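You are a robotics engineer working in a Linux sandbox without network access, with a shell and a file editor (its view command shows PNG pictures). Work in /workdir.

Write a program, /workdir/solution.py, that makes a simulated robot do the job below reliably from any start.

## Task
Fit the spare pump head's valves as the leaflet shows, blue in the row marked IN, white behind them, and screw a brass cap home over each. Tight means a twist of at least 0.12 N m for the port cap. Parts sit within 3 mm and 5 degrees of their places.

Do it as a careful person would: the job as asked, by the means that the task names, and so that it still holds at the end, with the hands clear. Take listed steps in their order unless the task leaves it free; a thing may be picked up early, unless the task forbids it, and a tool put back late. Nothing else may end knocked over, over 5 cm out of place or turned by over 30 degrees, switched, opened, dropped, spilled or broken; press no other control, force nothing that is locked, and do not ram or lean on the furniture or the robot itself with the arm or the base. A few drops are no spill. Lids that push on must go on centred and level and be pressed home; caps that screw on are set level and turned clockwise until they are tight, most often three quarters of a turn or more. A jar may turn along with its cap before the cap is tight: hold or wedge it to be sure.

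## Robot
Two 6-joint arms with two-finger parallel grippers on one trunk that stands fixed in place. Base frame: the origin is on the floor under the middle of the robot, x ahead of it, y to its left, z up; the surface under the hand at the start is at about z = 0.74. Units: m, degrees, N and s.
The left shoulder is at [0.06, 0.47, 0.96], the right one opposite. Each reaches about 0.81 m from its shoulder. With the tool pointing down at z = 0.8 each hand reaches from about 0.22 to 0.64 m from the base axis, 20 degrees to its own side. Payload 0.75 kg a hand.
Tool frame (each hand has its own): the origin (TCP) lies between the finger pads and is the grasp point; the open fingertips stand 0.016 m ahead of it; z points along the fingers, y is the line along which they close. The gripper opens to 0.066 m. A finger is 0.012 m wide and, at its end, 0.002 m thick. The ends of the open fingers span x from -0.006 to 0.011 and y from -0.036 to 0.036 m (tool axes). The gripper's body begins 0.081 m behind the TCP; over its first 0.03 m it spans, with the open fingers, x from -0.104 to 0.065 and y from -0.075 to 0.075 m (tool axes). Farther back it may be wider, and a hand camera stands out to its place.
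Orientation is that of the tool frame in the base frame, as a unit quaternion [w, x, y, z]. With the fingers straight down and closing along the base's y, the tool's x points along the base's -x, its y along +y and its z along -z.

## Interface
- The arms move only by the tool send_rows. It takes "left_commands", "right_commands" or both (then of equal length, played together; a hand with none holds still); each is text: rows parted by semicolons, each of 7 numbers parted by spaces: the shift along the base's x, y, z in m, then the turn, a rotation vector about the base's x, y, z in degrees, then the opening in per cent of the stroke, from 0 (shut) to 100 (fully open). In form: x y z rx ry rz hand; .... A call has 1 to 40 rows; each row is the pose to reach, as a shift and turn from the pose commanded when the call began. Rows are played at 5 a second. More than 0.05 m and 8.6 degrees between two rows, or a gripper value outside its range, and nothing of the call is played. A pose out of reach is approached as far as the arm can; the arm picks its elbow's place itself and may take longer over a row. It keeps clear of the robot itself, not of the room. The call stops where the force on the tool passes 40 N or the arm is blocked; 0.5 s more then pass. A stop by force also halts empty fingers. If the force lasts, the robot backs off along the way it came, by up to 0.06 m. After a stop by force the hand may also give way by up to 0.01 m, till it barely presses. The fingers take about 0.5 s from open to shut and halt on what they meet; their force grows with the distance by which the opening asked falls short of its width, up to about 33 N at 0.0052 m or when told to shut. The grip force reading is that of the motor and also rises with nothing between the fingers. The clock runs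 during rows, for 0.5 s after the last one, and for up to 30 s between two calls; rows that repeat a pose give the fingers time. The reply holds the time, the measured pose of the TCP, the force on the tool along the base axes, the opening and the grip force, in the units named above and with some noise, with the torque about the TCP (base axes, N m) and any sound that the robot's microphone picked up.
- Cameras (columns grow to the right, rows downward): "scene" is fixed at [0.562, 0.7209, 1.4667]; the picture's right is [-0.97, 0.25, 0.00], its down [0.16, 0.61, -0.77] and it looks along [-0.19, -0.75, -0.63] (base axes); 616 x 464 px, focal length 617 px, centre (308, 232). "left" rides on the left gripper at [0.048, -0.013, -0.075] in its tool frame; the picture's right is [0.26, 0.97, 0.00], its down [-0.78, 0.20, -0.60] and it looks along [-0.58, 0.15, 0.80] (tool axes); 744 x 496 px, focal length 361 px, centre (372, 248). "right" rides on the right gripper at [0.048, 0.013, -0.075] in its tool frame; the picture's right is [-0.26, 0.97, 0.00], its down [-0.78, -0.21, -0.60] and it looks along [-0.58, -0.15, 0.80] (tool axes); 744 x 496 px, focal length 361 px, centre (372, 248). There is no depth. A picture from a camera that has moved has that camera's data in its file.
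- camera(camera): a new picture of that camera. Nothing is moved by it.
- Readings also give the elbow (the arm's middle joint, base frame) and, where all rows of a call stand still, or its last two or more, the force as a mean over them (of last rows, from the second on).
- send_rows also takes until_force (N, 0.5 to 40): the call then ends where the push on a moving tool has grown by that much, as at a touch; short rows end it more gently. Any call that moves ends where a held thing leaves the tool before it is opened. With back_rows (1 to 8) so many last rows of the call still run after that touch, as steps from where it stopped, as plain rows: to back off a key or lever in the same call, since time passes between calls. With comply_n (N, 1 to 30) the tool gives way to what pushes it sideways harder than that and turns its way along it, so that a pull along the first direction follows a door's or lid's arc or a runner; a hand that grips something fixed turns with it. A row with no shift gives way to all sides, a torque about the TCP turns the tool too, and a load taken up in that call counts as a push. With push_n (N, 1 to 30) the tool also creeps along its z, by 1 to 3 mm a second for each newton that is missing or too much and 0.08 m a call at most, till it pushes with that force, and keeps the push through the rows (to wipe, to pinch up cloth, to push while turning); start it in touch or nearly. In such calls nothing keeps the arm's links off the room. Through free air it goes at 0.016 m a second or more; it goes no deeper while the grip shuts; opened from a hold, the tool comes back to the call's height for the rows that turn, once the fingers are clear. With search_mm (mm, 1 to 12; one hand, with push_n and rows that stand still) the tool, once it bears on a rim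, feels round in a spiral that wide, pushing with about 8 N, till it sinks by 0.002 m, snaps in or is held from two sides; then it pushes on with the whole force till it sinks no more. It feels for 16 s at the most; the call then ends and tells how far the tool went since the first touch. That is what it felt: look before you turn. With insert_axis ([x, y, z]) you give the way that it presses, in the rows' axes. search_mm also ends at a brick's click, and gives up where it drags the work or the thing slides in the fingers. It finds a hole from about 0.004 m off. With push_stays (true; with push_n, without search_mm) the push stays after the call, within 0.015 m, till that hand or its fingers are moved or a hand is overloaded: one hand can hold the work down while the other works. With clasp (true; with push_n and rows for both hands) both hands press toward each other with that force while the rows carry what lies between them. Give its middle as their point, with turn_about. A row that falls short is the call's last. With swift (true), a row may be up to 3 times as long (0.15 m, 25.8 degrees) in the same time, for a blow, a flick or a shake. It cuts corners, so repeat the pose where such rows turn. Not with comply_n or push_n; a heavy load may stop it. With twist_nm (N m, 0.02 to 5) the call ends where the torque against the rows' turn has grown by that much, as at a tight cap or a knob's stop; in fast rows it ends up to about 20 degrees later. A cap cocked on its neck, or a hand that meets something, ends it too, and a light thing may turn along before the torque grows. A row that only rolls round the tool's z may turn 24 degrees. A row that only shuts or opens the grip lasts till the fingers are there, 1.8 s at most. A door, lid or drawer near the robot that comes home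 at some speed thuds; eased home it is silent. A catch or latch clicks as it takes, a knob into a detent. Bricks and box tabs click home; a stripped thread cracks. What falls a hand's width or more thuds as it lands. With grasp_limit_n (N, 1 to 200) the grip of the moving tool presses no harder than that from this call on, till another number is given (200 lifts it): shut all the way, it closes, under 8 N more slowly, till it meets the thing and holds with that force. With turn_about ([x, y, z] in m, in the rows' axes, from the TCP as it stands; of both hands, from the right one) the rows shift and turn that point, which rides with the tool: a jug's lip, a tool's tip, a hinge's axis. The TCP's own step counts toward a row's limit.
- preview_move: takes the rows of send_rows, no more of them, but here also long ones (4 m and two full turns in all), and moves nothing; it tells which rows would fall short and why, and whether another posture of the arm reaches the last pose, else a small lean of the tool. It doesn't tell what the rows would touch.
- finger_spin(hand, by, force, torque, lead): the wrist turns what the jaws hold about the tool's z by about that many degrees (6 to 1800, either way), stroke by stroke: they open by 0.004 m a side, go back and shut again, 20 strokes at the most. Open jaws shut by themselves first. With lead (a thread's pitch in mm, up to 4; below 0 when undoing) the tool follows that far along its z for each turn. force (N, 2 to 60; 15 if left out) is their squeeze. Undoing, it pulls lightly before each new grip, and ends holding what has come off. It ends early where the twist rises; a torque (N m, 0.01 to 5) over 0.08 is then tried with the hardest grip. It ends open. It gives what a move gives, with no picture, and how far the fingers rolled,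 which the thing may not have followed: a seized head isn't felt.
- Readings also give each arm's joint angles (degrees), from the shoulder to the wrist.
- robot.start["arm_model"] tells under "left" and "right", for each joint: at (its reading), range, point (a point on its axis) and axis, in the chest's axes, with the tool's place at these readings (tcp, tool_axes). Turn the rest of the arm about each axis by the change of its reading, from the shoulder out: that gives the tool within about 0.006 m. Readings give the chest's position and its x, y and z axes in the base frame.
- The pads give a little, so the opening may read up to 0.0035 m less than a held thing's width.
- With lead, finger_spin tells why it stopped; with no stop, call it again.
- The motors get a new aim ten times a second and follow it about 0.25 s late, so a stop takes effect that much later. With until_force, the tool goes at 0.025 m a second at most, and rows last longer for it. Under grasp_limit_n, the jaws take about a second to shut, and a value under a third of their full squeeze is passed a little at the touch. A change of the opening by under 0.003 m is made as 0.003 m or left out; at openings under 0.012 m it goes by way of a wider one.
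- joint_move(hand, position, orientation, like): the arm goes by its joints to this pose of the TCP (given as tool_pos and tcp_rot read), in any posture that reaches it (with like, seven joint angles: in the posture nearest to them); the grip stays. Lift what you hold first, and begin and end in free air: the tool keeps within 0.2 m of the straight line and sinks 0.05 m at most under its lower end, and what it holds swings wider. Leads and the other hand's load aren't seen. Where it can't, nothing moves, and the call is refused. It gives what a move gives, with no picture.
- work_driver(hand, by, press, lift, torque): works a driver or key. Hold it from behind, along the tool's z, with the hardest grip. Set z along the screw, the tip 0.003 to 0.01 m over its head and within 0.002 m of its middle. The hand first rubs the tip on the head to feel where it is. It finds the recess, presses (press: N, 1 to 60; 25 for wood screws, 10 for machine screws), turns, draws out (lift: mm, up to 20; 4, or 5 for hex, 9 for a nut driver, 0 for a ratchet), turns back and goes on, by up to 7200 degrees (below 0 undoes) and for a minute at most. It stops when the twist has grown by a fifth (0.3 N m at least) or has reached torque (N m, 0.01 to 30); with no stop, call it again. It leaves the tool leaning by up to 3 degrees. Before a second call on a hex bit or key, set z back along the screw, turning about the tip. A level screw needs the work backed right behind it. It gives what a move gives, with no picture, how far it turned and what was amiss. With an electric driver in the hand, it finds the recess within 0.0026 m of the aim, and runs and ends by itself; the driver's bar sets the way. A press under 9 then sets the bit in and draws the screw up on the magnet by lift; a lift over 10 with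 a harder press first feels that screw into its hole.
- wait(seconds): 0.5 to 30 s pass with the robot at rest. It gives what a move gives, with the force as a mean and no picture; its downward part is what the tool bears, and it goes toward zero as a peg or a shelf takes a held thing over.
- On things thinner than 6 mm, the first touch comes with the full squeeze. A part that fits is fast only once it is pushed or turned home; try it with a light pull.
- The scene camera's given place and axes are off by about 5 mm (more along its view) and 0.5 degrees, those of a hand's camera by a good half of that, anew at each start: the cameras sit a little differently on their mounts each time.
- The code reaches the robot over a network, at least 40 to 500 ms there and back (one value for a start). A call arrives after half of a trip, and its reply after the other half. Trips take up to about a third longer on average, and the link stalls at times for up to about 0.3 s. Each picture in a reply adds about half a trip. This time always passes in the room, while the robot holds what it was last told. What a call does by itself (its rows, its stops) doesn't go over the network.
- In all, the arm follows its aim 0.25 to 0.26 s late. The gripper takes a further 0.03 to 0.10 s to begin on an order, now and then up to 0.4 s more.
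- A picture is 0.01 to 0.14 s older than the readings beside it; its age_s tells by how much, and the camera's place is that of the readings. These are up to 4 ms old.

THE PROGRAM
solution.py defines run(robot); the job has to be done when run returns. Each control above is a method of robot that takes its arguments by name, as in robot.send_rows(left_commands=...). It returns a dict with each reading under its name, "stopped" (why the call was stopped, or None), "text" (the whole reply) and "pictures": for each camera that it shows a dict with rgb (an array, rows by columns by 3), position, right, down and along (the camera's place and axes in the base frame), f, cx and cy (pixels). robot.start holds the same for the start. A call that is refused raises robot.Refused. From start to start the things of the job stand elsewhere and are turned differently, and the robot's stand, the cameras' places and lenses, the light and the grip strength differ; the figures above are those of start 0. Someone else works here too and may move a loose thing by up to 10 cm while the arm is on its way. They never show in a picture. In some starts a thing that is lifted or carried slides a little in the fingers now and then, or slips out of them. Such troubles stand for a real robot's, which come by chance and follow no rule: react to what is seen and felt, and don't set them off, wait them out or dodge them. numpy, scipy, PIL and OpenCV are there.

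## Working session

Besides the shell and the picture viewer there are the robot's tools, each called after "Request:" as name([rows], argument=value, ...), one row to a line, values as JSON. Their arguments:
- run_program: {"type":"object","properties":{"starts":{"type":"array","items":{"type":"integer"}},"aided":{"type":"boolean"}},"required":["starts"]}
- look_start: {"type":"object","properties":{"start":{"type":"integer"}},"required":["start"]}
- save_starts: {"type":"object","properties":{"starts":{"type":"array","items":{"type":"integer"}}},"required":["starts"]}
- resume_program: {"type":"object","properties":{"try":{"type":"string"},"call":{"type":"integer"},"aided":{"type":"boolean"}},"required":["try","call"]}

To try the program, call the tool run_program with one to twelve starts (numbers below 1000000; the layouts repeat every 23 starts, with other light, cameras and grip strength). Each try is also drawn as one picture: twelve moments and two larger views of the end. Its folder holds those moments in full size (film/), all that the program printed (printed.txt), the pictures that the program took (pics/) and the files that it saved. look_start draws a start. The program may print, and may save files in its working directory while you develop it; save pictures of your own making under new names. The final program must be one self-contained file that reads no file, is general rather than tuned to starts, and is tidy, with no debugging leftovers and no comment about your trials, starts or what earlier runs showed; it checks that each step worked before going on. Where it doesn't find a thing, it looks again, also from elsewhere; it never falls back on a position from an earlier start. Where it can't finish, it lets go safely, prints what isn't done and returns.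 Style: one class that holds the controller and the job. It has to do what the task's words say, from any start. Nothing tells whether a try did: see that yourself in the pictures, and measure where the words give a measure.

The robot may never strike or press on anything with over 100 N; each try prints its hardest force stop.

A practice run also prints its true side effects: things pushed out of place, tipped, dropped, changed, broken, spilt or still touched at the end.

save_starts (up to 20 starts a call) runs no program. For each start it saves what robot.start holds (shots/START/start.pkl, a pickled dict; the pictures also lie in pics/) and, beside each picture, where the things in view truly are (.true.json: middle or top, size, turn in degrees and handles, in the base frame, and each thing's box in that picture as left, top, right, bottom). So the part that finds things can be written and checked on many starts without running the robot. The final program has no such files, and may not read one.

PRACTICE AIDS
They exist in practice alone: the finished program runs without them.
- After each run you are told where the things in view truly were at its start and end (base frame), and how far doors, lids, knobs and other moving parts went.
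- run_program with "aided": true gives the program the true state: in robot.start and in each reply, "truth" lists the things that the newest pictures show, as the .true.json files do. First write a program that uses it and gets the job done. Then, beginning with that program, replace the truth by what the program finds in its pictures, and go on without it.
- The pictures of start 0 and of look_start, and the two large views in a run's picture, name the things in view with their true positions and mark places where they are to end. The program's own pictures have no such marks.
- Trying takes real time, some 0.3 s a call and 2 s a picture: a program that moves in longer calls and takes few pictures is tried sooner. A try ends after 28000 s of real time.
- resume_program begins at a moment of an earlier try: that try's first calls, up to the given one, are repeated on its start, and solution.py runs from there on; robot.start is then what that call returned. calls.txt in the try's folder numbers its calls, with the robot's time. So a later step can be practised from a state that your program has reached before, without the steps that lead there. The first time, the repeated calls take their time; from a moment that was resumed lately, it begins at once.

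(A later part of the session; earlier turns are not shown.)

Request:
run_program(starts=[54,55,56,57,58,59,60,61])

```text
start 54: the program ran to its end; ended at 979 s after 592 calls; force stops 0; side effects: none; picture: runs/027_start54/film.png
truly, at the start (base frame, m): inlet valve middle [0.474, 0.268, 0.753], turned -150.0 degrees; inlet valve middle [0.579, 0.221, 0.753], turned -117.0 degrees; inlet valve middle [0.587, 0.152, 0.753], turned -110.0 degrees; outlet valve middle [0.309, 0.03, 0.753], turned 117.0 degrees; outlet valve middle [0.338, -0.009, 0.753], turned -122.0 degrees; outlet valve middle [0.385, -0.052, 0.753], turned -101.0 degrees; port cap middle [0.394, 0.319, 0.751], turned -134.0 degrees; port cap middle [0.297, 0.218, 0.751], turned -142.0 degrees; port cap middle [0.422, 0.231, 0.751], turned -147.0 degrees; port cap middle [0.326, 0.168, 0.751], turned 115.0 degrees; port cap middle [0.262, 0.118, 0.751], turned -138.0 degrees; port cap middle [0.232, 0.051, 0.751], turned -131.0 degrees; leaflet middle [0.631, -0.035, 0.873], turned -135.0 degrees; nozzle kit box middle [0.541, 0.301, 0.75], turned -42.0 degrees; brown mailer right inner wall middle [0.559, 0.411, 0.741], turned to -0.0 degrees (shut 90.0, open 0.0); brown mailer right wall top middle [0.583, 0.435, 0.741], turned to -0.0 degrees (shut 90.0, open 0.0)
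truly, at the end (base frame, m): inlet valve middle [0.381, 0.077, 0.773], turned -169.0 degrees; port cap middle [0.415, 0.111, 0.788], turned -47.0 degrees; port cap middle [0.416, 0.042, 0.788], turned -42.0 degrees; port cap middle [0.381, 0.077, 0.788], turned -157.0 degrees; port cap middle [0.484, 0.11, 0.788], turned 44.0 degrees; port cap middle [0.449, 0.145, 0.788], turned -78.0 degrees; port cap middle [0.45, 0.076, 0.788], turned -20.0 degrees; tap lever middle [0.394, -0.418, 1.02], turned to -0.0 degrees (shut 0.0, open 90.0); nozzle kit box middle [0.541, 0.301, 0.75], turned -41.0 degrees; brown mailer right inner wall middle [0.559, 0.411, 0.741], turned to -0.0 degrees (shut 90.0, open 0.0); brown mailer right wall top middle [0.583, 0.435, 0.741], turned to -0.0 degrees (shut 90.0, open 0.0)
truly, parts that move: brown mailer right inner wall turns from 90 (shut) to 0 (open) degrees: -0 at the start, -0 to -0 on the way, -0 at the end; brown mailer right wall top turns from 90 (shut) to 0 (open) degrees: -0 at the start, -0 to -0 on the way, -0 at the end; brown mailer right lid wing turns from 90 (shut) to 0 (open) degrees: 0 at the start, 0 to 0 on the way, 0 at the end; brown mailer right back ear turns from 90 (shut) to 0 (open) degrees: 0 at the start, 0 to 0 on the way, 0 at the end; brown mailer right outer wall turns from 90 (shut) to 0 (open) degrees: -0 at the start, -0 to -0 on the way, -0 at the end; tap lever turns from 0 (shut) to 90 (open) degrees: -0 at the start, -0 to -0 on the way, -0 at the end; brown mailer right front ear turns from 90 (shut) to 0 (open) degrees: -0 at the start, -0 to -0 on the way, -0 at the end; brown mailer lid turns from 90 (shut) to 0 (open) degrees: -0 at the start, -0 to -0 on the way, -0 at the end

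start 55: the program ran to its end; ended at 781 s after 477 calls; force stops 0; side effects: none; picture: runs/027_start55/film.png
truly, at the start (base frame, m): inlet valve middle [0.382, 0.232, 0.753], turned 68.0 degrees; inlet valve middle [0.522, 0.305, 0.753], turned -88.0 degrees; inlet valve middle [0.631, 0.2, 0.753], turned -76.0 degrees; outlet valve middle [0.324, 0.043, 0.753], turned 0.0 degrees; outlet valve middle [0.353, -0.002, 0.753], turned -114.0 degrees; outlet valve middle [0.404, -0.027, 0.753], turned -65.0 degrees; port cap middle [0.381, 0.3, 0.751], turned -129.0 degrees; port cap middle [0.48, 0.328, 0.751], turned -143.0 degrees; port cap middle [0.415, 0.265, 0.751], turned -126.0 degrees; port cap middle [0.337, 0.203, 0.751], turned -158.0 degrees; port cap middle [0.281, 0.166, 0.751], turned -131.0 degrees; port cap middle [0.315, 0.122, 0.751], turned -108.0 degrees; nozzle kit box middle [0.576, 0.336, 0.75], turned -42.0 degrees; brown mailer right inner wall middle [0.595, 0.446, 0.741], turned to -0.0 degrees (shut 90.0, open 0.0); brown mailer right wall top middle [0.619, 0.47, 0.741], turned to -0.0 degrees (shut 90.0, open 0.0); brown mailer right front ear middle [0.595, 0.561, 0.741], turned to -0.0 degrees (shut 90.0, open 0.0)
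truly, at the end (base frame, m): inlet valve middle [0.416, 0.112, 0.773], turned 58.0 degrees; inlet valve middle [0.451, 0.146, 0.773], turned -114.0 degrees; port cap middle [0.52, 0.145, 0.788], turned -136.0 degrees; port cap middle [0.416, 0.112, 0.788], turned -41.0 degrees; port cap middle [0.45, 0.146, 0.788], turned -165.0 degrees; port cap middle [0.484, 0.18, 0.788], turned 100.0 degrees; port cap middle [0.452, 0.077, 0.788], turned -41.0 degrees; port cap middle [0.486, 0.111, 0.788], turned -47.0 degrees; tap lever middle [0.429, -0.383, 1.02], turned to -0.0 degrees (shut 0.0, open 90.0); nozzle kit box middle [0.576, 0.336, 0.75], turned -42.0 degrees
truly, parts that move: brown mailer right inner wall turns from 90 (shut) to 0 (open) degrees: -0 at the start, -0 to -0 on the way, -0 at the end; brown mailer right wall top turns from 90 (shut) to 0 (open) degrees: -0 at the start, -0 to -0 on the way, -0 at the end; brown mailer right front ear turns from 90 (shut) to 0 (open) degrees: -0 at the start, -0 to -0 on the way, -0 at the end; brown mailer right outer wall turns from 90 (shut) to 0 (open) degrees: -0 at the start, -0 to -0 on the way, -0 at the end; brown mailer right lid wing turns from 90 (shut) to 0 (open) degrees: 0 at the start, 0 to 0 on the way, 0 at the end; brown mailer right back ear turns from 90 (shut) to 0 (open) degrees: 0 at the start, 0 to 0 on the way, 0 at the end; brown mailer lid turns from 90 (shut) to 0 (open) degrees: -0 at the start, -0 to -0 on the way, -0 at the end; brown mailer tuck flap turns from 90 (shut) to 0 (open) degrees: -0 at the start, -0 to -0 on the way, -0 at the end

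start 56: the program ran to its end; ended at 936 s after 487 calls; force stops 0; side effects: ph out1 on the floor; picture: runs/027_start56/film.png
truly, at the start (base frame, m): inlet valve middle [0.538, 0.22, 0.753], turned 70.0 degrees; inlet valve middle [0.574, 0.161, 0.753], turned -96.0 degrees; inlet valve middle [0.687, 0.122, 0.753], turned -97.0 degrees; outlet valve middle [0.351, -0.07, 0.753], turned -132.0 degrees; outlet valve middle [0.36, -0.027, 0.753], turned -132.0 degrees; outlet valve middle [0.483, -0.131, 0.753], turned -117.0 degrees; port cap middle [0.45, 0.227, 0.751], turned -126.0 degrees; port cap middle [0.354, 0.146, 0.751], turned -154.0 degrees; port cap middle [0.466, 0.171, 0.751], turned -137.0 degrees; port cap middle [0.406, 0.085, 0.751], turned -148.0 degrees; port cap middle [0.315, 0.096, 0.751], turned 147.0 degrees; port cap middle [0.288, 0.051, 0.751], turned -121.0 degrees; tap lever middle [0.465, -0.489, 1.02], turned to -0.0 degrees (shut 0.0, open 90.0); leaflet middle [0.74, -0.149, 0.873], turned -134.0 degrees; nozzle kit box middle [0.612, 0.23, 0.75], turned -42.0 degrees
truly, at the end (base frame, m): inlet valve middle [0.52, 0.074, 0.773], turned 90.0 degrees; inlet valve middle [0.486, 0.041, 0.773], turned -110.0 degrees; inlet valve middle [0.452, 0.006, 0.773], turned -30.0 degrees; outlet valve middle [0.555, 0.039, 0.773], turned -96.0 degrees; outlet valve middle [0.23, 0.123, 0.009], turned 83.0 degrees; outlet valve middle [0.487, -0.029, 0.773], turned -90.0 degrees; port cap middle [0.45, 0.227, 0.751], turned -126.0 degrees; port cap middle [0.354, 0.146, 0.751], turned -154.0 degrees; port cap middle [0.466, 0.171, 0.751], turned -137.0 degrees; port cap middle [0.406, 0.085, 0.751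], turned -148.0 degrees; port cap middle [0.315, 0.096, 0.751], turned 147.0 degrees; port cap middle [0.288, 0.051, 0.751], turned -121.0 degrees; tap lever middle [0.465, -0.489, 1.02], turned to -0.0 degrees (shut 0.0, open 90.0)
truly, parts that move: tap lever turns from 0 (shut) to 90 (open) degrees: -0 at the start, -0 to -0 on the way, -0 at the end; brown mailer right inner wall turns from 90 (shut) to 0 (open) degrees: -0 at the start, -0 to -0 on the way, -0 at the end; brown mailer right wall top turns from 90 (shut) to 0 (open) degrees: -0 at the start, -0 to -0 on the way, -0 at the end; brown mailer right back ear turns from 90 (shut) to 0 (open) degrees: 0 at the start, 0 to 0 on the way, 0 at the end; brown mailer right lid wing turns from 90 (shut) to 0 (open) degrees: 0 at the start, 0 to 0 on the way, 0 at the end; brown mailer right front ear turns from 90 (shut) to 0 (open) degrees: -0 at the start, -0 to -0 on the way, -0 at the end; brown mailer right outer wall turns from 90 (shut) to 0 (open) degrees: -0 at the start, -0 to -0 on the way, -0 at the end; brown mailer lid turns from 90 (shut) to 0 (open) degrees: -0 at the start, -0 to -0 on the way, -0 at the end

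start 57: the program ran to its end; ended at 409 s after 228 calls; force stops 0; side effects: none; picture: runs/027_start57/film.png
truly, at the start (base frame, m): inlet valve middle [0.487, 0.239, 0.753], turned -109.0 degrees; inlet valve middle [0.601, 0.164, 0.753], turned -138.0 degrees; inlet valve middle [0.623, 0.107, 0.753], turned -63.0 degrees; outlet valve middle [0.333, -0.031, 0.753], turned -144.0 degrees; outlet valve middle [0.377, -0.068, 0.753], turned 45.0 degrees; outlet valve middle [0.413, -0.109, 0.753], turned -89.0 degrees; port cap middle [0.413, 0.273, 0.751], turned 168.0 degrees; port cap middle [0.445, 0.199, 0.751], turned -132.0 degrees; port cap middle [0.382, 0.174, 0.751], turned -123.0 degrees; port cap middle [0.326, 0.149, 0.751], turned -125.0 degrees; port cap middle [0.302, 0.089, 0.751], turned -129.0 degrees; port cap middle [0.254, 0.175, 0.751], turned -111.0 degrees; leaflet middle [0.686, -0.082, 0.873], turned -128.0 degrees; brown mailer right inner wall middle [0.595, 0.376, 0.741], turned to -0.0 degrees (shut 90.0, open 0.0); nozzle kit box middle [0.576, 0.265, 0.75], turned -42.0 degrees; brown mailer right front ear middle [0.595, 0.491, 0.741], turned to -0.0 degrees (shut 90.0, open 0.0)
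truly, at the end (base frame, m): inlet valve middle [0.516, 0.267, 0.753], turned 20.0 degrees; inlet valve middle [0.45, 0.076, 0.773], turned -155.0 degrees; inlet valve middle [0.416, 0.042, 0.773], turned 96.0 degrees; outlet valve middle [0.333, -0.031, 0.753], turned -144.0 degrees; outlet valve middle [0.377, -0.068, 0.753], turned 45.0 degrees; outlet valve middle [0.413, -0.109, 0.753], turned -89.0 degrees; port cap middle [0.413, 0.273, 0.751], turned 168.0 degrees; port cap middle [0.445, 0.199, 0.751], turned -132.0 degrees; port cap middle [0.382, 0.174, 0.751], turned -123.0 degrees; port cap middle [0.326, 0.149, 0.751], turned -125.0 degrees; port cap middle [0.302, 0.089, 0.751], turned -129.0 degrees; port cap middle [0.254, 0.175, 0.751], turned -111.0 degrees; tap lever middle [0.429, -0.454, 1.02], turned to -0.0 degrees (shut 0.0, open 90.0); nozzle kit box middle [0.576, 0.265, 0.75], turned -42.0 degrees; brown mailer right inner wall middle [0.595, 0.376, 0.741], turned to -0.0 degrees (shut 90.0, open 0.0)
truly, parts that move: brown mailer right inner wall turns from 90 (shut) to 0 (open) degrees: -0 at the start, -0 to -0 on the way, -0 at the end; brown mailer right front ear turns from 90 (shut) to 0 (open) degrees: -0 at the start, -0 to -0 on the way, -0 at the end; tap lever turns from 0 (shut) to 90 (open) degrees: -0 at the start, -0 to -0 on the way, -0 at the end; brown mailer right wall top turns from 90 (shut) to 0 (open) degrees: -0 at the start, -0 to -0 on the way, -0 at the end; brown mailer right lid wing turns from 90 (shut) to 0 (open) degrees: 0 at the start, 0 to 0 on the way, 0 at the end; brown mailer lid turns from 90 (shut) to 0 (open) degrees: -0 at the start, -0 to -0 on the way, -0 at the end; brown mailer tuck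 flap turns from 90 (shut) to 0 (open) degrees: -0 at the start, -0 to -0 on the way, -0 at the end; brown mailer right outer wall turns from 90 (shut) to 0 (open) degrees: -0 at the start, -0 to -0 on the way, -0 at the end

start 58: the program ran to its end; ended at 724 s after 432 calls; force stops 0; side effects: none; picture: runs/027_start58/film.png
truly, at the start (base frame, m): inlet valve middle [0.589, 0.222, 0.753], turned -130.0 degrees; inlet valve middle [0.634, 0.194, 0.753], turned -110.0 degrees; inlet valve middle [0.682, 0.169, 0.753], turned -107.0 degrees; outlet valve middle [0.371, 0.013, 0.753], turned 53.0 degrees; outlet valve middle [0.381, -0.037, 0.753], turned -100.0 degrees; outlet valve middle [0.471, -0.058, 0.753], turned -120.0 degrees; port cap middle [0.528, 0.29, 0.751], turned -166.0 degrees; port cap middle [0.464, 0.265, 0.751], turned -110.0 degrees; port cap middle [0.444, 0.19, 0.751], turned 155.0 degrees; port cap middle [0.391, 0.222, 0.751], turned -119.0 degrees; port cap middle [0.355, 0.139, 0.751], turned -141.0 degrees; port cap middle [0.298, 0.19, 0.751], turned -126.0 degrees; tap lever middle [0.465, -0.418, 1.02], turned to -0.0 degrees (shut 0.0, open 90.0); leaflet middle [0.716, -0.051, 0.873], turned -125.0 degrees; nozzle kit box middle [0.612, 0.301, 0.75], turned -42.0 degrees; brown mailer right inner wall middle [0.63, 0.411, 0.741], turned to -0.0 degrees (shut 90.0, open 0.0)
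truly, at the end (base frame, m): inlet valve middle [0.452, 0.077, 0.773], turned -139.0 degrees; port cap middle [0.487, 0.042, 0.788], turned -144.0 degrees; port cap middle [0.555, 0.11, 0.788], turned 166.0 degrees; port cap middle [0.521, 0.076, 0.788], turned 130.0 degrees; port cap middle [0.486, 0.111, 0.788], turned -165.0 degrees; port cap middle [0.52, 0.145, 0.788], turned -139.0 degrees; port cap middle [0.452, 0.077, 0.788], turned -39.0 degrees; tap lever middle [0.465, -0.418, 1.02], turned to -0.0 degrees (shut 0.0, open 90.0)
truly, parts that move: tap lever turns from 0 (shut) to 90 (open) degrees: -0 at the start, -0 to -0 on the way, -0 at the end; brown mailer right inner wall turns from 90 (shut) to 0 (open) degrees: -0 at the start, -0 to -0 on the way, -0 at the end; brown mailer right lid wing turns from 90 (shut) to 0 (open) degrees: 0 at the start, 0 to 0 on the way, 0 at the end; brown mailer right wall top turns from 90 (shut) to 0 (open) degrees: -0 at the start, -0 to -0 on the way, -0 at the end; brown mailer tuck flap turns from 90 (shut) to 0 (open) degrees: -0 at the start, -0 to -0 on the way, -0 at the end; brown mailer right back ear turns from 90 (shut) to 0 (open) degrees: 0 at the start, 0 to 0 on the way, 0 at the end; brown mailer right outer wall turns from 90 (shut) to 0 (open) degrees: -0 at the start, -0 to -0 on the way, -0 at the end; brown mailer right front ear turns from 90 (shut) to 0 (open) degrees: -0 at the start, -0 to -0 on the way, -0 at the end

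start 59: the program ran to its end; ended at 1165 s after 579 calls; force stops 0; side effects: ph out1 on the floor; picture: runs/027_start59/film.png
truly, at the start (base frame, m): inlet valve middle [0.576, 0.158, 0.753], turned -130.0 degrees; inlet valve middle [0.653, 0.128, 0.753], turned -120.0 degrees; inlet valve middle [0.661, 0.078, 0.753], turned -82.0 degrees; outlet valve middle [0.358, -0.048, 0.753], turned -51.0 degrees; outlet valve middle [0.398, -0.084, 0.753], turned -110.0 degrees; outlet valve middle [0.457, -0.136, 0.753], turned -70.0 degrees; port cap middle [0.474, 0.253, 0.751], turned -104.0 degrees; port cap middle [0.436, 0.195, 0.751], turned -115.0 degrees; port cap middle [0.47, 0.154, 0.751], turned -144.0 degrees; port cap middle [0.386, 0.101, 0.751], turned -109.0 degrees; port cap middle [0.358, 0.04, 0.751], turned 85.0 degrees; port cap middle [0.316, 0.002, 0.751], turned 143.0 degrees; nozzle kit box middle [0.612, 0.23, 0.75], turned -42.0 degrees; leaflet middle [0.708, -0.124, 0.873], turned -131.0 degrees; brown mailer right inner wall middle [0.63, 0.34, 0.741], turned to -0.0 degrees (shut 90.0, open 0.0); tap lever middle [0.465, -0.489, 1.02], turned to -0.0 degrees (shut 0.0, open 90.0)
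truly, at the end (base frame, m): inlet valve middle [0.486, 0.04, 0.773], turned -144.0 degrees; inlet valve middle [0.452, 0.006, 0.773], turned -63.0 degrees; port cap middle [0.486, 0.04, 0.788], turned 154.0 degrees; port cap middle [0.452, 0.006, 0.788], turned 156.0 degrees; port cap middle [0.521, 0.005, 0.788], turned -6.0 degrees; port cap middle [0.52, 0.074, 0.788], turned -136.0 degrees; port cap middle [0.487, -0.029, 0.788], turned -38.0 degrees; port cap middle [0.555, 0.039, 0.788], turned 169.0 degrees; tap lever middle [0.465, -0.489, 1.02], turned to -0.0 degrees (shut 0.0, open 90.0)
truly, parts that move: brown mailer right inner wall turns from 90 (shut) to 0 (open) degrees: -0 at the start, -0 to -0 on the way, -0 at the end; tap lever turns from 0 (shut) to 90 (open) degrees: -0 at the start, -0 to -0 on the way, -0 at the end; brown mailer right wall top turns from 90 (shut) to 0 (open) degrees: -0 at the start, -0 to -0 on the way, -0 at the end; brown mailer right lid wing turns from 90 (shut) to 0 (open) degrees: 0 at the start, 0 to 0 on the way, 0 at the end; brown mailer right back ear turns from 90 (shut) to 0 (open) degrees: 0 at the start, 0 to 0 on the way, 0 at the end; brown mailer right front ear turns from 90 (shut) to 0 (open) degrees: -0 at the start, -0 to -0 on the way, -0 at the end; brown mailer right outer wall turns from 90 (shut) to 0 (open) degrees: -0 at the start, -0 to -0 on the way, -0 at the end

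start 60: the program ran to its end; ended at 853 s after 451 calls; force stops 0; side effects: none; picture: runs/027_start60/film.png
truly, at the start (base frame, m): inlet valve middle [0.568, 0.151, 0.753], turned 55.0 degrees; inlet valve middle [0.609, 0.107, 0.753], turned -116.0 degrees; inlet valve middle [0.661, 0.079, 0.753], turned -90.0 degrees; outlet valve middle [0.318, -0.028, 0.753], turned 52.0 degrees; outlet valve middle [0.409, -0.123, 0.753], turned -111.0 degrees; outlet valve middle [0.464, -0.155, 0.753], turned -56.0 degrees; port cap middle [0.548, 0.21, 0.751], turned -125.0 degrees; port cap middle [0.407, 0.177, 0.751], turned -146.0 degrees; port cap middle [0.5, 0.159, 0.751], turned -146.0 degrees; port cap middle [0.375, 0.118, 0.751], turned -156.0 degrees; port cap middle [0.357, 0.024, 0.751], turned -130.0 degrees; port cap middle [0.292, 0.045, 0.751], turned -125.0 degrees; nozzle kit box middle [0.612, 0.23, 0.75], turned -42.0 degrees; brown mailer right inner wall middle [0.63, 0.341, 0.741], turned to -0.0 degrees (shut 90.0, open 0.0); brown mailer right wall top middle [0.654, 0.365, 0.741], turned to -0.0 degrees (shut 90.0, open 0.0); brown mailer right front ear middle [0.63, 0.456, 0.741], turned to -0.0 degrees (shut 90.0, open 0.0)
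truly, at the end (base frame, m): inlet valve middle [0.486, 0.041, 0.773], turned 42.0 degrees; inlet valve middle [0.452, 0.006, 0.773], turned -78.0 degrees; port cap middle [0.52, 0.074, 0.788], turned 164.0 degrees; port cap middle [0.555, 0.039, 0.788], turned -132.0 degrees; port cap middle [0.452, 0.007, 0.788], turned -144.0 degrees; port cap middle [0.521, 0.005, 0.788], turned -61.0 degrees; port cap middle [0.487, -0.029, 0.788], turned -164.0 degrees; port cap middle [0.486, 0.04, 0.788], turned -145.0 degrees; tap lever middle [0.465, -0.489, 1.02], turned to -0.0 degrees (shut 0.0, open 90.0)
truly, parts that move: brown mailer right inner wall turns from 90 (shut) to 0 (open) degrees: -0 at the start, -0 to -0 on the way, -0 at the end; brown mailer right wall top turns from 90 (shut) to 0 (open) degrees: -0 at the start, -0 to -0 on the way, -0 at the end; brown mailer right front ear turns from 90 (shut) to 0 (open) degrees: -0 at the start, -0 to -0 on the way, -0 at the end; tap lever turns from 0 (shut) to 90 (open) degrees: -0 at the start, -0 to -0 on the way, -0 at the end; brown mailer right lid wing turns from 90 (shut) to 0 (open) degrees: 0 at the start, 0 to 0 on the way, 0 at the end; brown mailer right back ear turns from 90 (shut) to 0 (open) degrees: 0 at the start, 0 to 0 on the way, 0 at the end; brown mailer right outer wall turns from 90 (shut) to 0 (open) degrees: -0 at the start, -0 to -0 on the way, -0 at the end

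start 61: the program ran to its end; ended at 1065 s after 648 calls; force stops 0; side effects: none; picture: runs/027_start61/film.png
truly, at the start (base frame, m): inlet valve middle [0.57, 0.168, 0.753], turned 115.0 degrees; inlet valve middle [0.671, 0.135, 0.753], turned -125.0 degrees; inlet valve middle [0.616, 0.094, 0.753], turned -88.0 degrees; outlet valve middle [0.363, -0.028, 0.753], turned -167.0 degrees; outlet valve middle [0.391, -0.067, 0.753], turned -124.0 degrees; outlet valve middle [0.416, -0.133, 0.753], turned 111.0 degrees; port cap middle [0.401, 0.204, 0.751], turned -175.0 degrees; port cap middle [0.53, 0.219, 0.751], turned -129.0 degrees; port cap middle [0.481, 0.181, 0.751], turned -132.0 degrees; port cap middle [0.436, 0.133, 0.751], turned -112.0 degrees; port cap middle [0.354, 0.065, 0.751], turned -148.0 degrees; port cap middle [0.309, 0.106, 0.751], turned -167.0 degrees; nozzle kit box middle [0.612, 0.23, 0.75], turned -42.0 degrees; brown mailer right inner wall middle [0.63, 0.34, 0.741], turned to -0.0 degrees (shut 90.0, open 0.0); brown mailer right wall top middle [0.654, 0.364, 0.741], turned to -0.0 degrees (shut 90.0, open 0.0); brown mailer right front ear middle [0.63, 0.455, 0.741], turned to -0.0 degrees (shut 90.0, open 0.0)
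truly, at the end (base frame, m): inlet valve middle [0.452, 0.006, 0.773], turned -85.0 degrees; port cap middle [0.521, 0.005, 0.788], turned 119.0 degrees; port cap middle [0.52, 0.074, 0.788], turned 105.0 degrees; port cap middle [0.555, 0.039, 0.788], turned -131.0 degrees; port cap middle [0.487, -0.029, 0.788], turned 150.0 degrees; port cap middle [0.486, 0.04, 0.788], turned 155.0 degrees; port cap middle [0.452, 0.006, 0.788], turned -145.0 degrees; tap lever middle [0.465, -0.489, 1.02], turned to -0.0 degrees (shut 0.0, open 90.0)
truly, parts that move: brown mailer right inner wall turns from 90 (shut) to 0 (open) degrees: -0 at the start, -0 to -0 on the way, -0 at the end; brown mailer right wall top turns from 90 (shut) to 0 (open) degrees: -0 at the start, -0 to -0 on the way, -0 at the end; brown mailer right front ear turns from 90 (shut) to 0 (open) degrees: -0 at the start, -0 to -0 on the way, -0 at the end; tap lever turns from 0 (shut) to 90 (open) degrees: -0 at the start, -0 to -0 on the way, -0 at the end; brown mailer right back ear turns from 90 (shut) to 0 (open) degrees: 0 at the start, 0 to 0 on the way, 0 at the end; brown mailer right lid wing turns from 90 (shut) to 0 (open) degrees: 0 at the start, 0 to 0 on the way, 0 at the end; brown mailer right outer wall turns from 90 (shut) to 0 (open) degrees: -0 at the start, -0 to -0 on the way, -0 at the end; brown mailer lid turns from 90 (shut) to 0 (open) degrees: -0 at the start, -0 to -0 on the way, -0 at the end
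```

```bash
cd /workdir; for s in 57 59 56; do echo == $s; grep -E "DROP|SETBACK|EXAMINE|SEIZE|SETDOWN|SURVEYED|NOSOLVE|PLAN" runs/027_start$s/log.txt | grep -v "EXAMINE cap False" | cut -c1-125 | head -$([ $s = 57 ] && echo 45 || echo 0); done; echo; grep -E "DROP|SETBACK|EXAMINE|SEIZE|SETDOWN|SURVEYED|NOSOLVE|PLAN" runs/027_start59/log.txt | grep -v "EXAMINE cap False" | cut -c1-125 | grep -A16 "DROP white"
```

```text
== 57
  26 #13 SURVEYED 12 []
  26 #13 PLAN left blue valve [-143.1 73.7] port 0 tilt 30.0 pick 102 place 64 cost 0.16
  37 #20 DROP blue valve 6 9
  40 #21 SETBACK practice drop @ transfer>fit_valve>raise_over
  70 #39 EXAMINE blue valve True 0.62 0.42 [-114.5 22.9 9.3] lean 98 low 1.6 False
 112 #63 SURVEYED 12 []
 117 #65 EXAMINE blue valve True 0.63 0.67 [-114.3 22.9 9.3] lean 99 low -0.4 False
 117 #65 SEIZE left blue valve h65 t30 strain 0.5 cost 8.2
 140 #77 SETDOWN [-215.6 -213.1 9.0] lean 112
 144 #79 EXAMINE blue valve True 0.66 0.86 [-224.7 -206.6 9.5] lean 101 low 3.8 False
 144 #79 SEIZE left blue valve h-91 t-39 strain 0.0 cost 1.2
 167 #92 SETDOWN [-182.8 -167.5 11.8] lean 9
 171 #94 EXAMINE blue valve True 0.67 1.09 [-188.7 -172.1 13.0] lean 2 low -0.9 True
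 171 #94 PLAN left blue valve [-166.7 18.3] port 1 tilt 18.0 pick 105 place 89 cost 0.05
 194 #111 PLAN left blue valve [-188.7 -172.1] port 2 tilt 18.0 pick 74 place 94 cost 0.04
 215 #125 PLAN left blue valve [-140.8 -114.1] port 0 tilt 18.0 pick 81 place 84 cost 0.03
 226 #132 DROP blue valve 3 8
 229 #133 SETBACK practice drop @ transfer>fit_valve>raise_over
 264 #153 EXAMINE blue valve False 0.77 -0.04 [-174.0 -116.5 14.0] lean 166 low -1.6 False
 293 #169 SURVEYED 10 ['blue valve']
 293 #169 SETBACK a blue valve is missing @ transfer
 317 #181 EXAMINE blue valve False 0.67 0.05 [-172.5 -116.5 14.0] lean 174 low -0.7 False
 348 #197 SURVEYED 9 ['blue valve']
 348 #197 SETBACK a blue valve is missing @ transfer
 375 #209 EXAMINE blue valve False 0.74 -0.02 [-172.5 -118.0 14.0] lean 166 low -0.4 False
 403 #225 SURVEYED 9 ['blue valve']
 403 #225 SETBACK a blue valve is missing @ transfer
== 59
== 56

 417 #219 DROP white valve 3 9
 421 #220 SETBACK practice drop @ transfer>fit_valve>raise_over
 453 #238 EXAMINE white valve False 0.25 0.60 [208.5 -163.0 14.0] lean 102 low 0.9 False
 459 #240 EXAMINE white valve False 0.24 1.41 [-226.5 134.0 14.0] lean 101 low 15.9 False
 464 #242 EXAMINE white valve True 0.41 0.25 [223.6 -115.5 19.0] lean 92 low 9.2 False
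 464 #242 SURVEYED 8 []
 467 #244 EXAMINE white valve False 0.28 1.11 [223.6 -115.5 19.0] lean 4 low 7.7 False
 467 #244 SETBACK a white valve is not where it was left @ rescue
 496 #257 EXAMINE white valve False 0.30 1.24 [163.5 159.5 14.0] lean 9 low 5.6 False
 501 #259 EXAMINE white valve False 0.37 0.95 [210.0 -127.0 14.0] lean 101 low -8.2 False
 504 #261 EXAMINE white valve False 0.34 0.26 [205.5 -47.5 14.0] lean 102 low -6.0 False
 517 #266 EXAMINE white valve False 0.29 1.42 [-145.5 141.5 14.0] lean 90 low 16.1 False
 531 #272 EXAMINE white valve False 0.26 1.40 [-195.0 135.5 14.0] lean 106 low 15.5 False
 561 #284 EXAMINE white valve False 0.20 -0.09 [-55.5 75.5 14.0] lean 133 low -4.6 False
 567 #286 EXAMINE white valve False 0.32 0.57 [-4.5 75.5 14.0] lean 40 low -9.9 False
 574 #288 EXAMINE white valve True 0.40 1.33 [45.0 46.0 21.0] lean 25 low 5.3 False
 574 #288 SURVEYED 8 []
```

```bash
cd /workdir && L=runs/027_start59/log.txt; grep -E "DROP|SETBACK|EXAMINE|SEIZE|SETDOWN|SURVEYED|NOSOLVE|PLAN|fit visib" $L | grep -v "EXAMINE cap False" | cut -c1-135 | awk '$1>=574' | head -30; grep -B4 "EXAMINE blue valve False" runs/027_start57/log.txt | grep look;  grep -B4 "EXAMINE white valve True" $L | grep look; cat dev/pair.py
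```

```text
 574 #288 EXAMINE white valve True 0.40 1.33 [45.0 46.0 21.0] lean 25 low 5.3 False
 574 #288 SURVEYED 8 []
 580 #290 EXAMINE white valve True 0.47 0.95 [47.4 34.0 34.8] lean 47 low 19.0 False
 580 #290 SEIZE left white valve h10 t27 strain 1.4 cost 3.0
 606 #302 SETDOWN [111.9 -219.0 12.7] lean 4
 608 #304 EXAMINE white valve True 0.66 0.55 [120.3 -206.8 9.3] lean 99 low 3.4 False
 608 #304 SEIZE left white valve h-5 t-24 strain 0.1 cost 1.6
 632 #316 SETDOWN [-267.1 -234.8 10.8] lean 16
 637 #318 EXAMINE white valve True 0.77 1.12 [-256.9 -231.9 13.0] lean 1 low -1.1 True
 637 #318 PLAN left white valve [152.3 -53.3] port 4 tilt 27.0 pick 55 place 90 cost 0.36
 674 #341   fit visib True 0.76 82 [0.4 24.9 20.5] yaw -0.0 lean 1.5 moved [1.4 -0.6 0.0 0.4 -0.1 0.5]
 674 #341 PLAN left white valve [-256.9 -231.9] port 3 tilt 30.0 pick 169 place 119 cost 0.23
 699 #355   fit visib True 0.80 80 [-47.9 25.0 20.2] yaw 0.0 lean 0.4 moved [0.1 0.4 -0.0 0.1 -0.0 0.2]
 699 #355 PLAN left cap [90.5 -114.7] port 3 tilt 30.0 pick 40 place 94 cost 0.24
 715 #363 DROP cap 6 16
 720 #364 SETBACK practice drop @ transfer>set_cap>raise_over
 737 #372 SURVEYED 6 []
 737 #372 PLAN left cap [147.6 -118.0] port 3 tilt 30.0 pick 34 place 94 cost 0.24
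 769 #390   fit visib True 0.77 139 [-47.8 25.2 36.7] yaw 124.2 lean 0.4 moved [0.2 0.4 -0.2 0.1 -0.2 3.7]
 769 #390   fit visib True 0.77 139 [-47.8 25.1 36.7] yaw 124.2 lean 0.4 moved [0.2 0.4 -0.2 0.0 -0.2 1.3]
 769 #390   fit visib True 0.77 151 [-47.8 25.1 36.7] yaw 124.3 lean 0.4 moved [0.2 0.4 -0.2 -0.0 -0.2 -1.1]
 769 #390 PLAN left cap [-69.0 -115.7] port 4 tilt 33.0 pick 53 place 100 cost 0.52
 783 #397 DROP cap 9 16
 789 #398 SETBACK practice drop @ transfer>set_cap>raise_over
 810 #408 SURVEYED 5 []
 810 #408 PLAN left cap [-99.5 -142.1] port 4 tilt 33.0 pick 147 place 100 cost 0.51
 817 #410 EXAMINE cap True 0.61 0.90 [-97.2 -147.4 13.8] lean 109 low -0.4 False
 817 #410 SETBACK a cap does not stand where it did @ transfer>fetch
 835 #418 SURVEYED 5 []
 839 #420 EXAMINE cap True 0.58 0.91 [-97.6 -145.8 13.6] lean 107 low 0.2 False
 264 #153   look 61
 317 #181   look 74
 375 #209   look 87
 464 #242   look 86
 574 #288   look 107
 580 #290   look 108
 608 #304   look 113
 637 #318   look 118
import sys,pickle,cv2,numpy as np
# pair.py scale x y w h run:n ...   raw above, overlay below
sc=float(sys.argv[1]); x,y,w,h=map(int,sys.argv[2:6]); ims=[]
for a in sys.argv[6:]:
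    r,n=a.split(':'); n=int(n)
    im=cv2.imdecode(pickle.load(open(f'runs/{r}/v{n:03d}.pkl','rb'))['png'],1)[...,::-1]; o=cv2.imread(f'runs/{r}/v{n:03d}.jpg')
    ims.append(np.vstack([cv2.resize(i[y:y+h,x:x+w],None,fx=sc,fy=sc,interpolation=cv2.INTER_CUBIC) for i in (im,o)]))
cv2.imwrite('view/a.png',np.hstack(ims))
```

```bash
cd /workdir && for s in 54 55 56 58 60 61; do echo == $s; grep -E "DROP|SETBACK|EXAMINE.*True|NOSOLVE" runs/027_start$s/log.txt | grep -v "practice drop" | sed -E 's/ #[0-9]+//; s/EXAMINE (blue|white|cap)( valve)? True/\1/; s/ valve//; s/\.[0-9]([] ])/\1/g; s/^ +//' | cut -c1-100 | awk '{printf "%s; ", $0} END {print ""}' | sed 's/DROP/\nDROP/g' | cut -c1-420; done
```

```text
== 54
37 
DROP blue 7 10; 72 SETBACK the jaws did not close squarely on a blue @ transfer>fetch; 138 
DROP blue 8 11; 171 blue 0.66 0.71 [-23 -198 9] lean 97 low -2 False; 174 blue 0.62 0.77 [-23 -198 9] lean 99 low 0 False; 198 blue 0.68 1.03 [-240 -227 13] lean 4 low -0 True; 254 
DROP white 4 7; 385 
DROP cap 3 12; 472 
DROP cap 3 28; 607 cap 0.56 0.79 [-136 -121 14] lean 111 low -3 False; 607 SETBACK a cap does not stand where it did @ transfer>fetch; 626 cap 0.62 0.75 [-137 -121 13] lean 107 low -0 False; 650 SETBACK a cap is not where it was left @ rescue; 679 
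DROP cap 8 13; 703 cap 0.72 1.03 [-67 -119 11] lean 177 low -2 False; 703 SETBACK a cap does not stand where it did @ transfer>fetch; 722 cap 0.73 1.05 [-67 -120 10] lean 179 low -3 False; 752 cap 0.55 0.83 [-153 -88 13] lean 106 low -5 False; 768 SETBACK the jaws missed a cap @ rescue>shift>seize; 787 SETBACK a cap is not where it was left @ rescue; 830 cap 0.74 1.05 [-42 -154 14] lean 57 low -1 False; 830 SETBACK a
== 55
35 
DROP blue 7 11; 66 blue 0.60 0.50 [-63 -95 9] lean 97 low -1 False; 68 blue 0.60 0.70 [-63 -95 9] lean 97 low -2 False; 93 blue 0.62 1.07 [-245 -227 13] lean 2 low -0 True; 144 
DROP blue 4 10; 219 
DROP white 3 8; 253 white 0.72 0.84 [109 80 9] lean 101 low 1 False; 257 white 0.67 0.80 [109 80 9] lean 101 low 3 False; 293 white 0.75 1.00 [167 -74 13] lean 1 low -0 True; 348 
DROP cap 9 16; 403 
DROP cap 7 11; 429 cap 0.51 0.67 [-55 -100 14] lean 48 low -3 False; 496 cap 0.66 0.93 [-59 -133 11] lean 2 low 0 True; 500 cap 0.55 0.85 [-55 -99 13] lean 109 low -3 False; 523 cap 0.67 1.00 [-152 -200 14] lean 57 low -2 False; 549 cap 0.74 1.01 [-154 -198 11] lean 2 low -2 True; 613 
DROP cap 6 11; 687 cap 0.61 0.88 [-45 -160 13] lean 107 low 1 False; 687 SETBACK a cap does not stand where it did @ transfer>fetch; 707 cap 0.57 0.92 [-45 -158 14] lean 103 low -2 False; 730 cap 0.66 1.11 [-203 -197 14] lean 57 low -3 False; 754 cap 0.70 1.00 [-208 -188 11] lean 2 low -2 True; 
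== 56
40 
DROP blue 2 13; 74 blue 0.57 0.59 [-228 67 9] lean 97 low -2 False; 76 blue 0.56 0.61 [-229 69 9] lean 99 low 1 False; 84 SETBACK the left arm was stopped: out of reach @ rescue>shift>seize>settle>move>follow; 107 blue 0.56 0.50 [-236 59 9] lean 97 low -1 False; 137 SETBACK a blue is not where it was left @ rescue; 162 blue 0.53 0.81 [-237 -226 9] lean 101 low 2 False; 221 blue 0.52 0.91 [-235 -224 9] lean 96 low 1 F
DROP blue 2 9; 333 blue 0.55 0.92 [-136 -105 9] lean 100 low 4 False; 335 blue 0.53 0.96 [-136 -105 9] lean 99 low 2 False; 361 blue 0.58 1.04 [-318 -247 13] lean 2 low -0 True; 430 
DROP white 4 9; 560 white 0.42 1.54 [46 33 37] lean 31 low 21 False; 567 SETBACK a white is not where it was left @ rescue; 625 cap 0.70 1.03 [131 -172 11] lean 2 low -2 True; 665 SETBACK a white is missing @ transfer; 801 SETBACK a white is missing @ transfer; 928 SETBACK a white is missing @ transfer; 
== 58
44 
DROP blue 9 12; 79 blue 0.64 1.46 [-41 13 51] lean 1 low 38 False; 84 blue 0.65 1.06 [-41 13 50] lean 2 low 37 False; 105 blue 0.64 1.08 [150 -119 13] lean 1 low -1 True; 167 
DROP blue 3 9; 203 blue 0.59 0.73 [-194 -3 9] lean 96 low 0 False; 206 blue 0.60 0.77 [-194 -3 9] lean 96 low -0 False; 232 blue 0.61 1.07 [-146 -204 13] lean 2 low -0 True; 284 
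DROP white 4 12; 317 white 0.59 0.62 [95 99 9] lean 100 low -0 False; 321 white 0.63 0.69 [95 99 9] lean 100 low 0 False; 347 white 0.66 0.91 [-207 -216 9] lean 97 low 3 False; 377 white 0.72 1.13 [-245 -228 13] lean 2 low 1 True; 437 
DROP cap 6 11; 463 cap 0.64 0.80 [-30 -83 14] lean 57 low -1 False; 466 cap 0.67 1.02 [-30 -82 14] lean 57 low -2 False; 492 cap 0.70 1.02 [-139 -223 11] lean 1 low -1 True; 530 
DROP cap 3 8; 616 
DROP cap 6 9; 
== 60
36 
DROP blue 2 9; 130 
DROP blue 2 8; 237 
DROP white 6 11; 274 white 0.61 0.84 [168 -105 9] lean 97 low -0 False; 277 white 0.61 0.81 [169 -104 9] lean 97 low -0 False; 314 white 0.79 1.10 [169 -124 13] lean 2 low 1 True; 385 
DROP cap 3 14; 455 
DROP cap 9 21; 486 cap 0.56 0.97 [38 -161 13] lean 110 low -2 False; 489 cap 0.55 0.94 [38 -160 13] lean 110 low -3 False; 522 cap 0.79 0.99 [-275 -234 11] lean 1 low -2 True; 611 
DROP cap 2 6; 683 cap 0.72 1.03 [-98 -150 11] lean 178 low -2 False; 683 SETBACK a cap does not stand where it did @ transfer>fetch; 710 cap 0.74 1.07 [-97 -152 10] lean 179 low -3 False; 743 cap 0.59 0.82 [-192 -197 14] lean 111 low -3 False; 781 cap 0.75 0.98 [-146 -219 11] lean 2 low -1 True; 
== 61
37 
DROP blue 10 13; 68 blue 0.56 0.27 [-21 7 42] lean 113 low 31 False; 73 blue 0.62 0.18 [-20 7 43] lean 116 low 31 False; 98 blue 0.57 0.70 [-219 -211 9] lean 103 low 5 False; 122 blue 0.68 1.06 [-161 -213 13] lean 1 low -0 True; 176 
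DROP blue 4 9; 206 blue 0.63 0.53 [-85 -43 19] lean 102 low 9 False; 211 blue 0.64 0.62 [-85 -43 19] lean 102 low 10 False; 248 SETBACK a blue is not where it was left @ rescue; 270 blue 0.53 0.98 [102 -141 9] lean 102 low 4 False; 272 blue 0.56 1.00 [102 -141 9] lean 101 low 3 False; 295 blue 0.46 0.72 [-205 -210 9] lean 98 low 0 False; 322 blue 0.68 1.01 [-160 -217 13] lean 1 low -0 True; 382 
DROP white 3 9; 513 SETBACK a white is missing @ transfer; 535 white 0.67 0.79 [188 -74 9] lean 98 low 5 False; 537 white 0.60 0.85 [188 -74 9] lean 98 low 5 False; 568 white 0.72 1.22 [-290 -234 13] lean 1 low -0 True; 601 
DROP cap 4 12; 658 
DROP cap 6 9; 683 cap 0.51 1.25 [-26 11 50] lean 37 low 35 False; 690 cap 0.49 0.96 [-26 12 48] lean 35 low 33 False; 728 cap 0.57 0.91 [126 -165 13] lean 105 low -2 False; 763 cap 0.68 0.97 [-98 -132 11] lean 2 low -1 True; 793 cap 0.61 1.06 [-164 -73 11] lean 177 low -4 False; 793 SETBACK a cap does not stand where it did @ transfer>fetch; 814 cap 0.68 0.99 [-165 -72 11] lean 176 low -4 False; 838 cap 0.53 0.89 [-1
DROP cap 6 11; 921 cap 0.67 0.99 [-133 -196 11] lean 177 low -4 False; 921 SETBACK a cap does not stand where it did @ transfer>fetch; 942 cap 0.75 1.04 [-132 -196 10] lean 179 low -3 False; 966 cap 0.56 0.76 [-41 -163 13] lean 106 low -3 False; 994 cap 0.70 1.04 [-198 -171 11] lean 1 low -3 True; 
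```

```bash
cd /workdir && python3 dev/pair.py 1.5 230 60 280 230 027_start57:61 027_start59:107 027_start59:108
```

```text
(no output)
```

View /workdir/view/a.png

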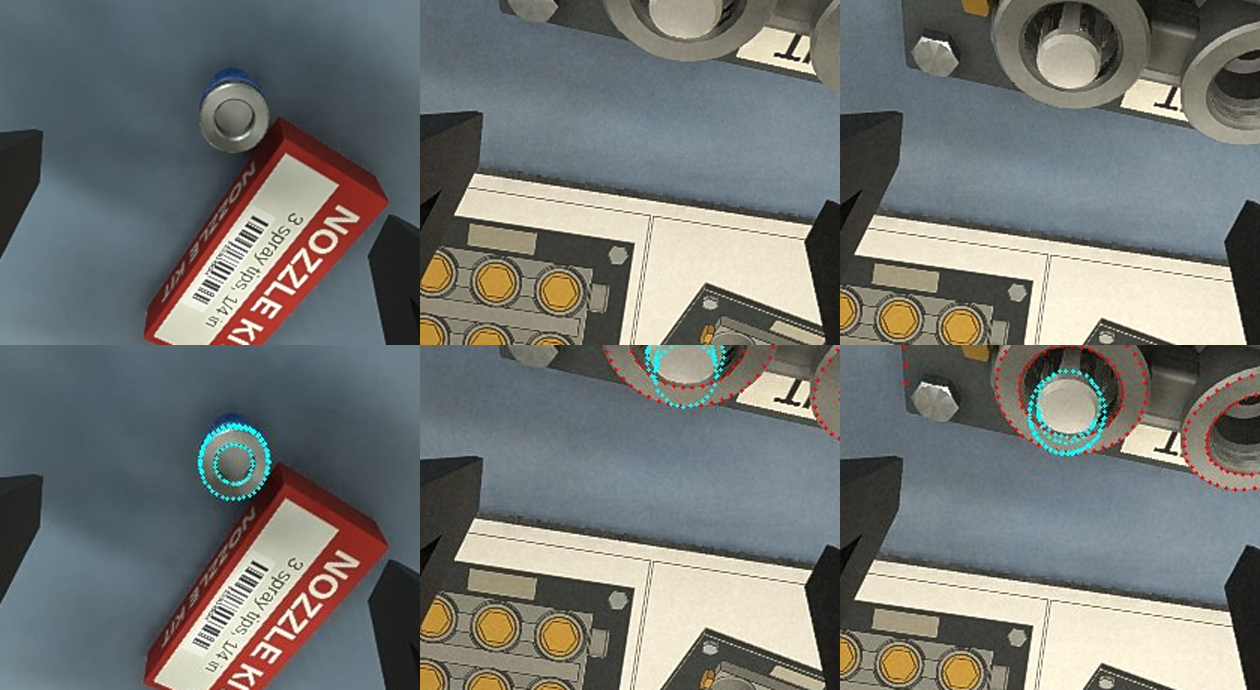

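```bash
cd /workdir && show(){ grep -E "DROP|SETBACK|EXAMINE|SEIZE|SETDOWN|SURVEYED|NOSOLVE|STOP|look" runs/027_start$1/log.txt | awk -v a=$2 -v b=$3 '$1>=a && $1<=b' | awk '/look/{v=$4; next} {print $0 " v" v}' | sed -E 's/ #[0-9]+//' | grep -v "EXAMINE cap False 0.[12]" | cut -c1-135; echo; }; show 54 620 660; show 54 745 790; show 56 76 165; show 61 210 250; show 61 385 537
```

```text
 623 SURVEYED 3 [] v139
 626 EXAMINE cap True 0.62 0.75 [-137.2 -121.3 13.6] lean 107 low -0.2 False v140
 626 SEIZE left cap h-10 t9 strain 0.0 cost 4.4 v140
 646 SETDOWN [-17.7 -132.1 12.5] lean 65 v144
 650 SETBACK a cap is not where it was left @ rescue v145

 748 SETDOWN [-151.2 -80.8 13.4] lean 120 v
 752 EXAMINE cap True 0.55 0.83 [-153.2 -88.8 13.7] lean 106 low -5.6 False v164
 752 SEIZE left cap h-80 t-39 strain 0.4 cost 2.4 v164
 768 SETBACK the jaws missed a cap @ rescue>shift>seize v166
 782 SURVEYED 4 [] v169
 787 EXAMINE cap False 0.31 0.56 [-154.0 -88.7 12.7] lean 64 low 2.2 False v170
 787 SETBACK a cap is not where it was left @ rescue v170

  76 EXAMINE blue valve True 0.56 0.61 [-229.2 69.9 9.3] lean 99 low 1.2 False v17
  76 SEIZE left blue valve h20 t54 strain 5.2 cost 31.5 v17
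  84    l  1 tip [-233.3 66.4 10.9] h128.1 t53.8 w36.9 F [-10.7 7.0 5.4] Tz -0.21 STOP out of reach left hand out of reach, approached 
  84 SETBACK the left arm was stopped: out of reach @ rescue>shift>seize>settle>move>follow v19
 101 SURVEYED 12 [] v23
 107 EXAMINE blue valve True 0.56 0.50 [-236.1 59.6 9.4] lean 97 low -1.9 False v24
 107 SEIZE left blue valve h20 t54 strain 2.8 cost 24.8 v24
 133 SETDOWN [-210.1 -215.0 10.1] lean 120 v28
 137 EXAMINE blue valve False 0.12 0.15 [-210.1 -215.0 10.1] lean 102 low 2.8 False v29
 137 SETBACK a blue valve is not where it was left @ rescue v29
 162 EXAMINE blue valve True 0.53 0.81 [-237.1 -226.3 9.5] lean 101 low 2.3 False v34

 211 EXAMINE blue valve True 0.64 0.62 [-85.5 -43.8 19.8] lean 102 low 10.0 False v50
 211 SEIZE left blue valve h100 t-24 strain 1.7 cost 24.8 v50
 243 SETDOWN [145.6 -131.4 15.9] lean 44 v54
 248 EXAMINE blue valve False 0.00 0.00 [145.6 -131.4 15.9] lean 0 low 16.1 False v55
 248 SETBACK a blue valve is not where it was left @ rescue v55

 385 SETBACK practice drop @ transfer>fit_valve>raise_over v
 410 EXAMINE white valve False 0.21 1.43 [-222.0 102.5 14.0] lean 101 low 19.6 False v95
 415 EXAMINE white valve False 0.16 1.24 [210.0 -125.5 14.0] lean 92 low 10.7 False v96
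 417 EXAMINE white valve False 0.08 1.47 [208.5 45.5 14.0] lean 7 low -13.9 False v97
 421 EXAMINE white valve False 0.24 1.35 [-135.0 111.5 14.0] lean 104 low 16.2 False v98
 426 EXAMINE white valve False 0.34 1.07 [205.5 -164.5 14.0] lean 100 low 6.6 False v99
 436 EXAMINE white valve False 0.23 1.36 [171.0 137.0 14.0] lean 5 low 3.4 False v102
 446 EXAMINE white valve False 0.17 2.87 [-64.5 116.0 14.0] lean 61 low 42.2 False v105
 459 EXAMINE white valve False 0.29 -0.03 [-420.0 93.5 14.0] lean 110 low -15.6 False v108
 472 EXAMINE white valve False 0.25 2.03 [-51.0 69.5 14.0] lean 53 low 23.7 False v111
 478 EXAMINE white valve False 0.24 1.34 [0.0 69.5 14.0] lean 52 low 22.2 False v112
 483 EXAMINE white valve False 0.24 1.22 [54.0 69.5 14.0] lean 50 low 24.1 False v113
 492 EXAMINE white valve False 0.45 -0.24 [207.0 -239.5 14.0] lean 91 low 4.7 False v114
 492 SURVEYED 7 ['white valve'] v114
 513 SETBACK a white valve is missing @ transfer v119
 535 EXAMINE white valve True 0.67 0.79 [188.6 -74.2 9.3] lean 98 low 5.3 False v124
 535 SURVEYED 7 [] v124
 537 EXAMINE white valve True 0.60 0.85 [188.9 -74.1 9.4] lean 98 low 5.2 False v125
 537 SEIZE left white valve h110 t-39 strain 0.0 cost 1.4 v125
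```

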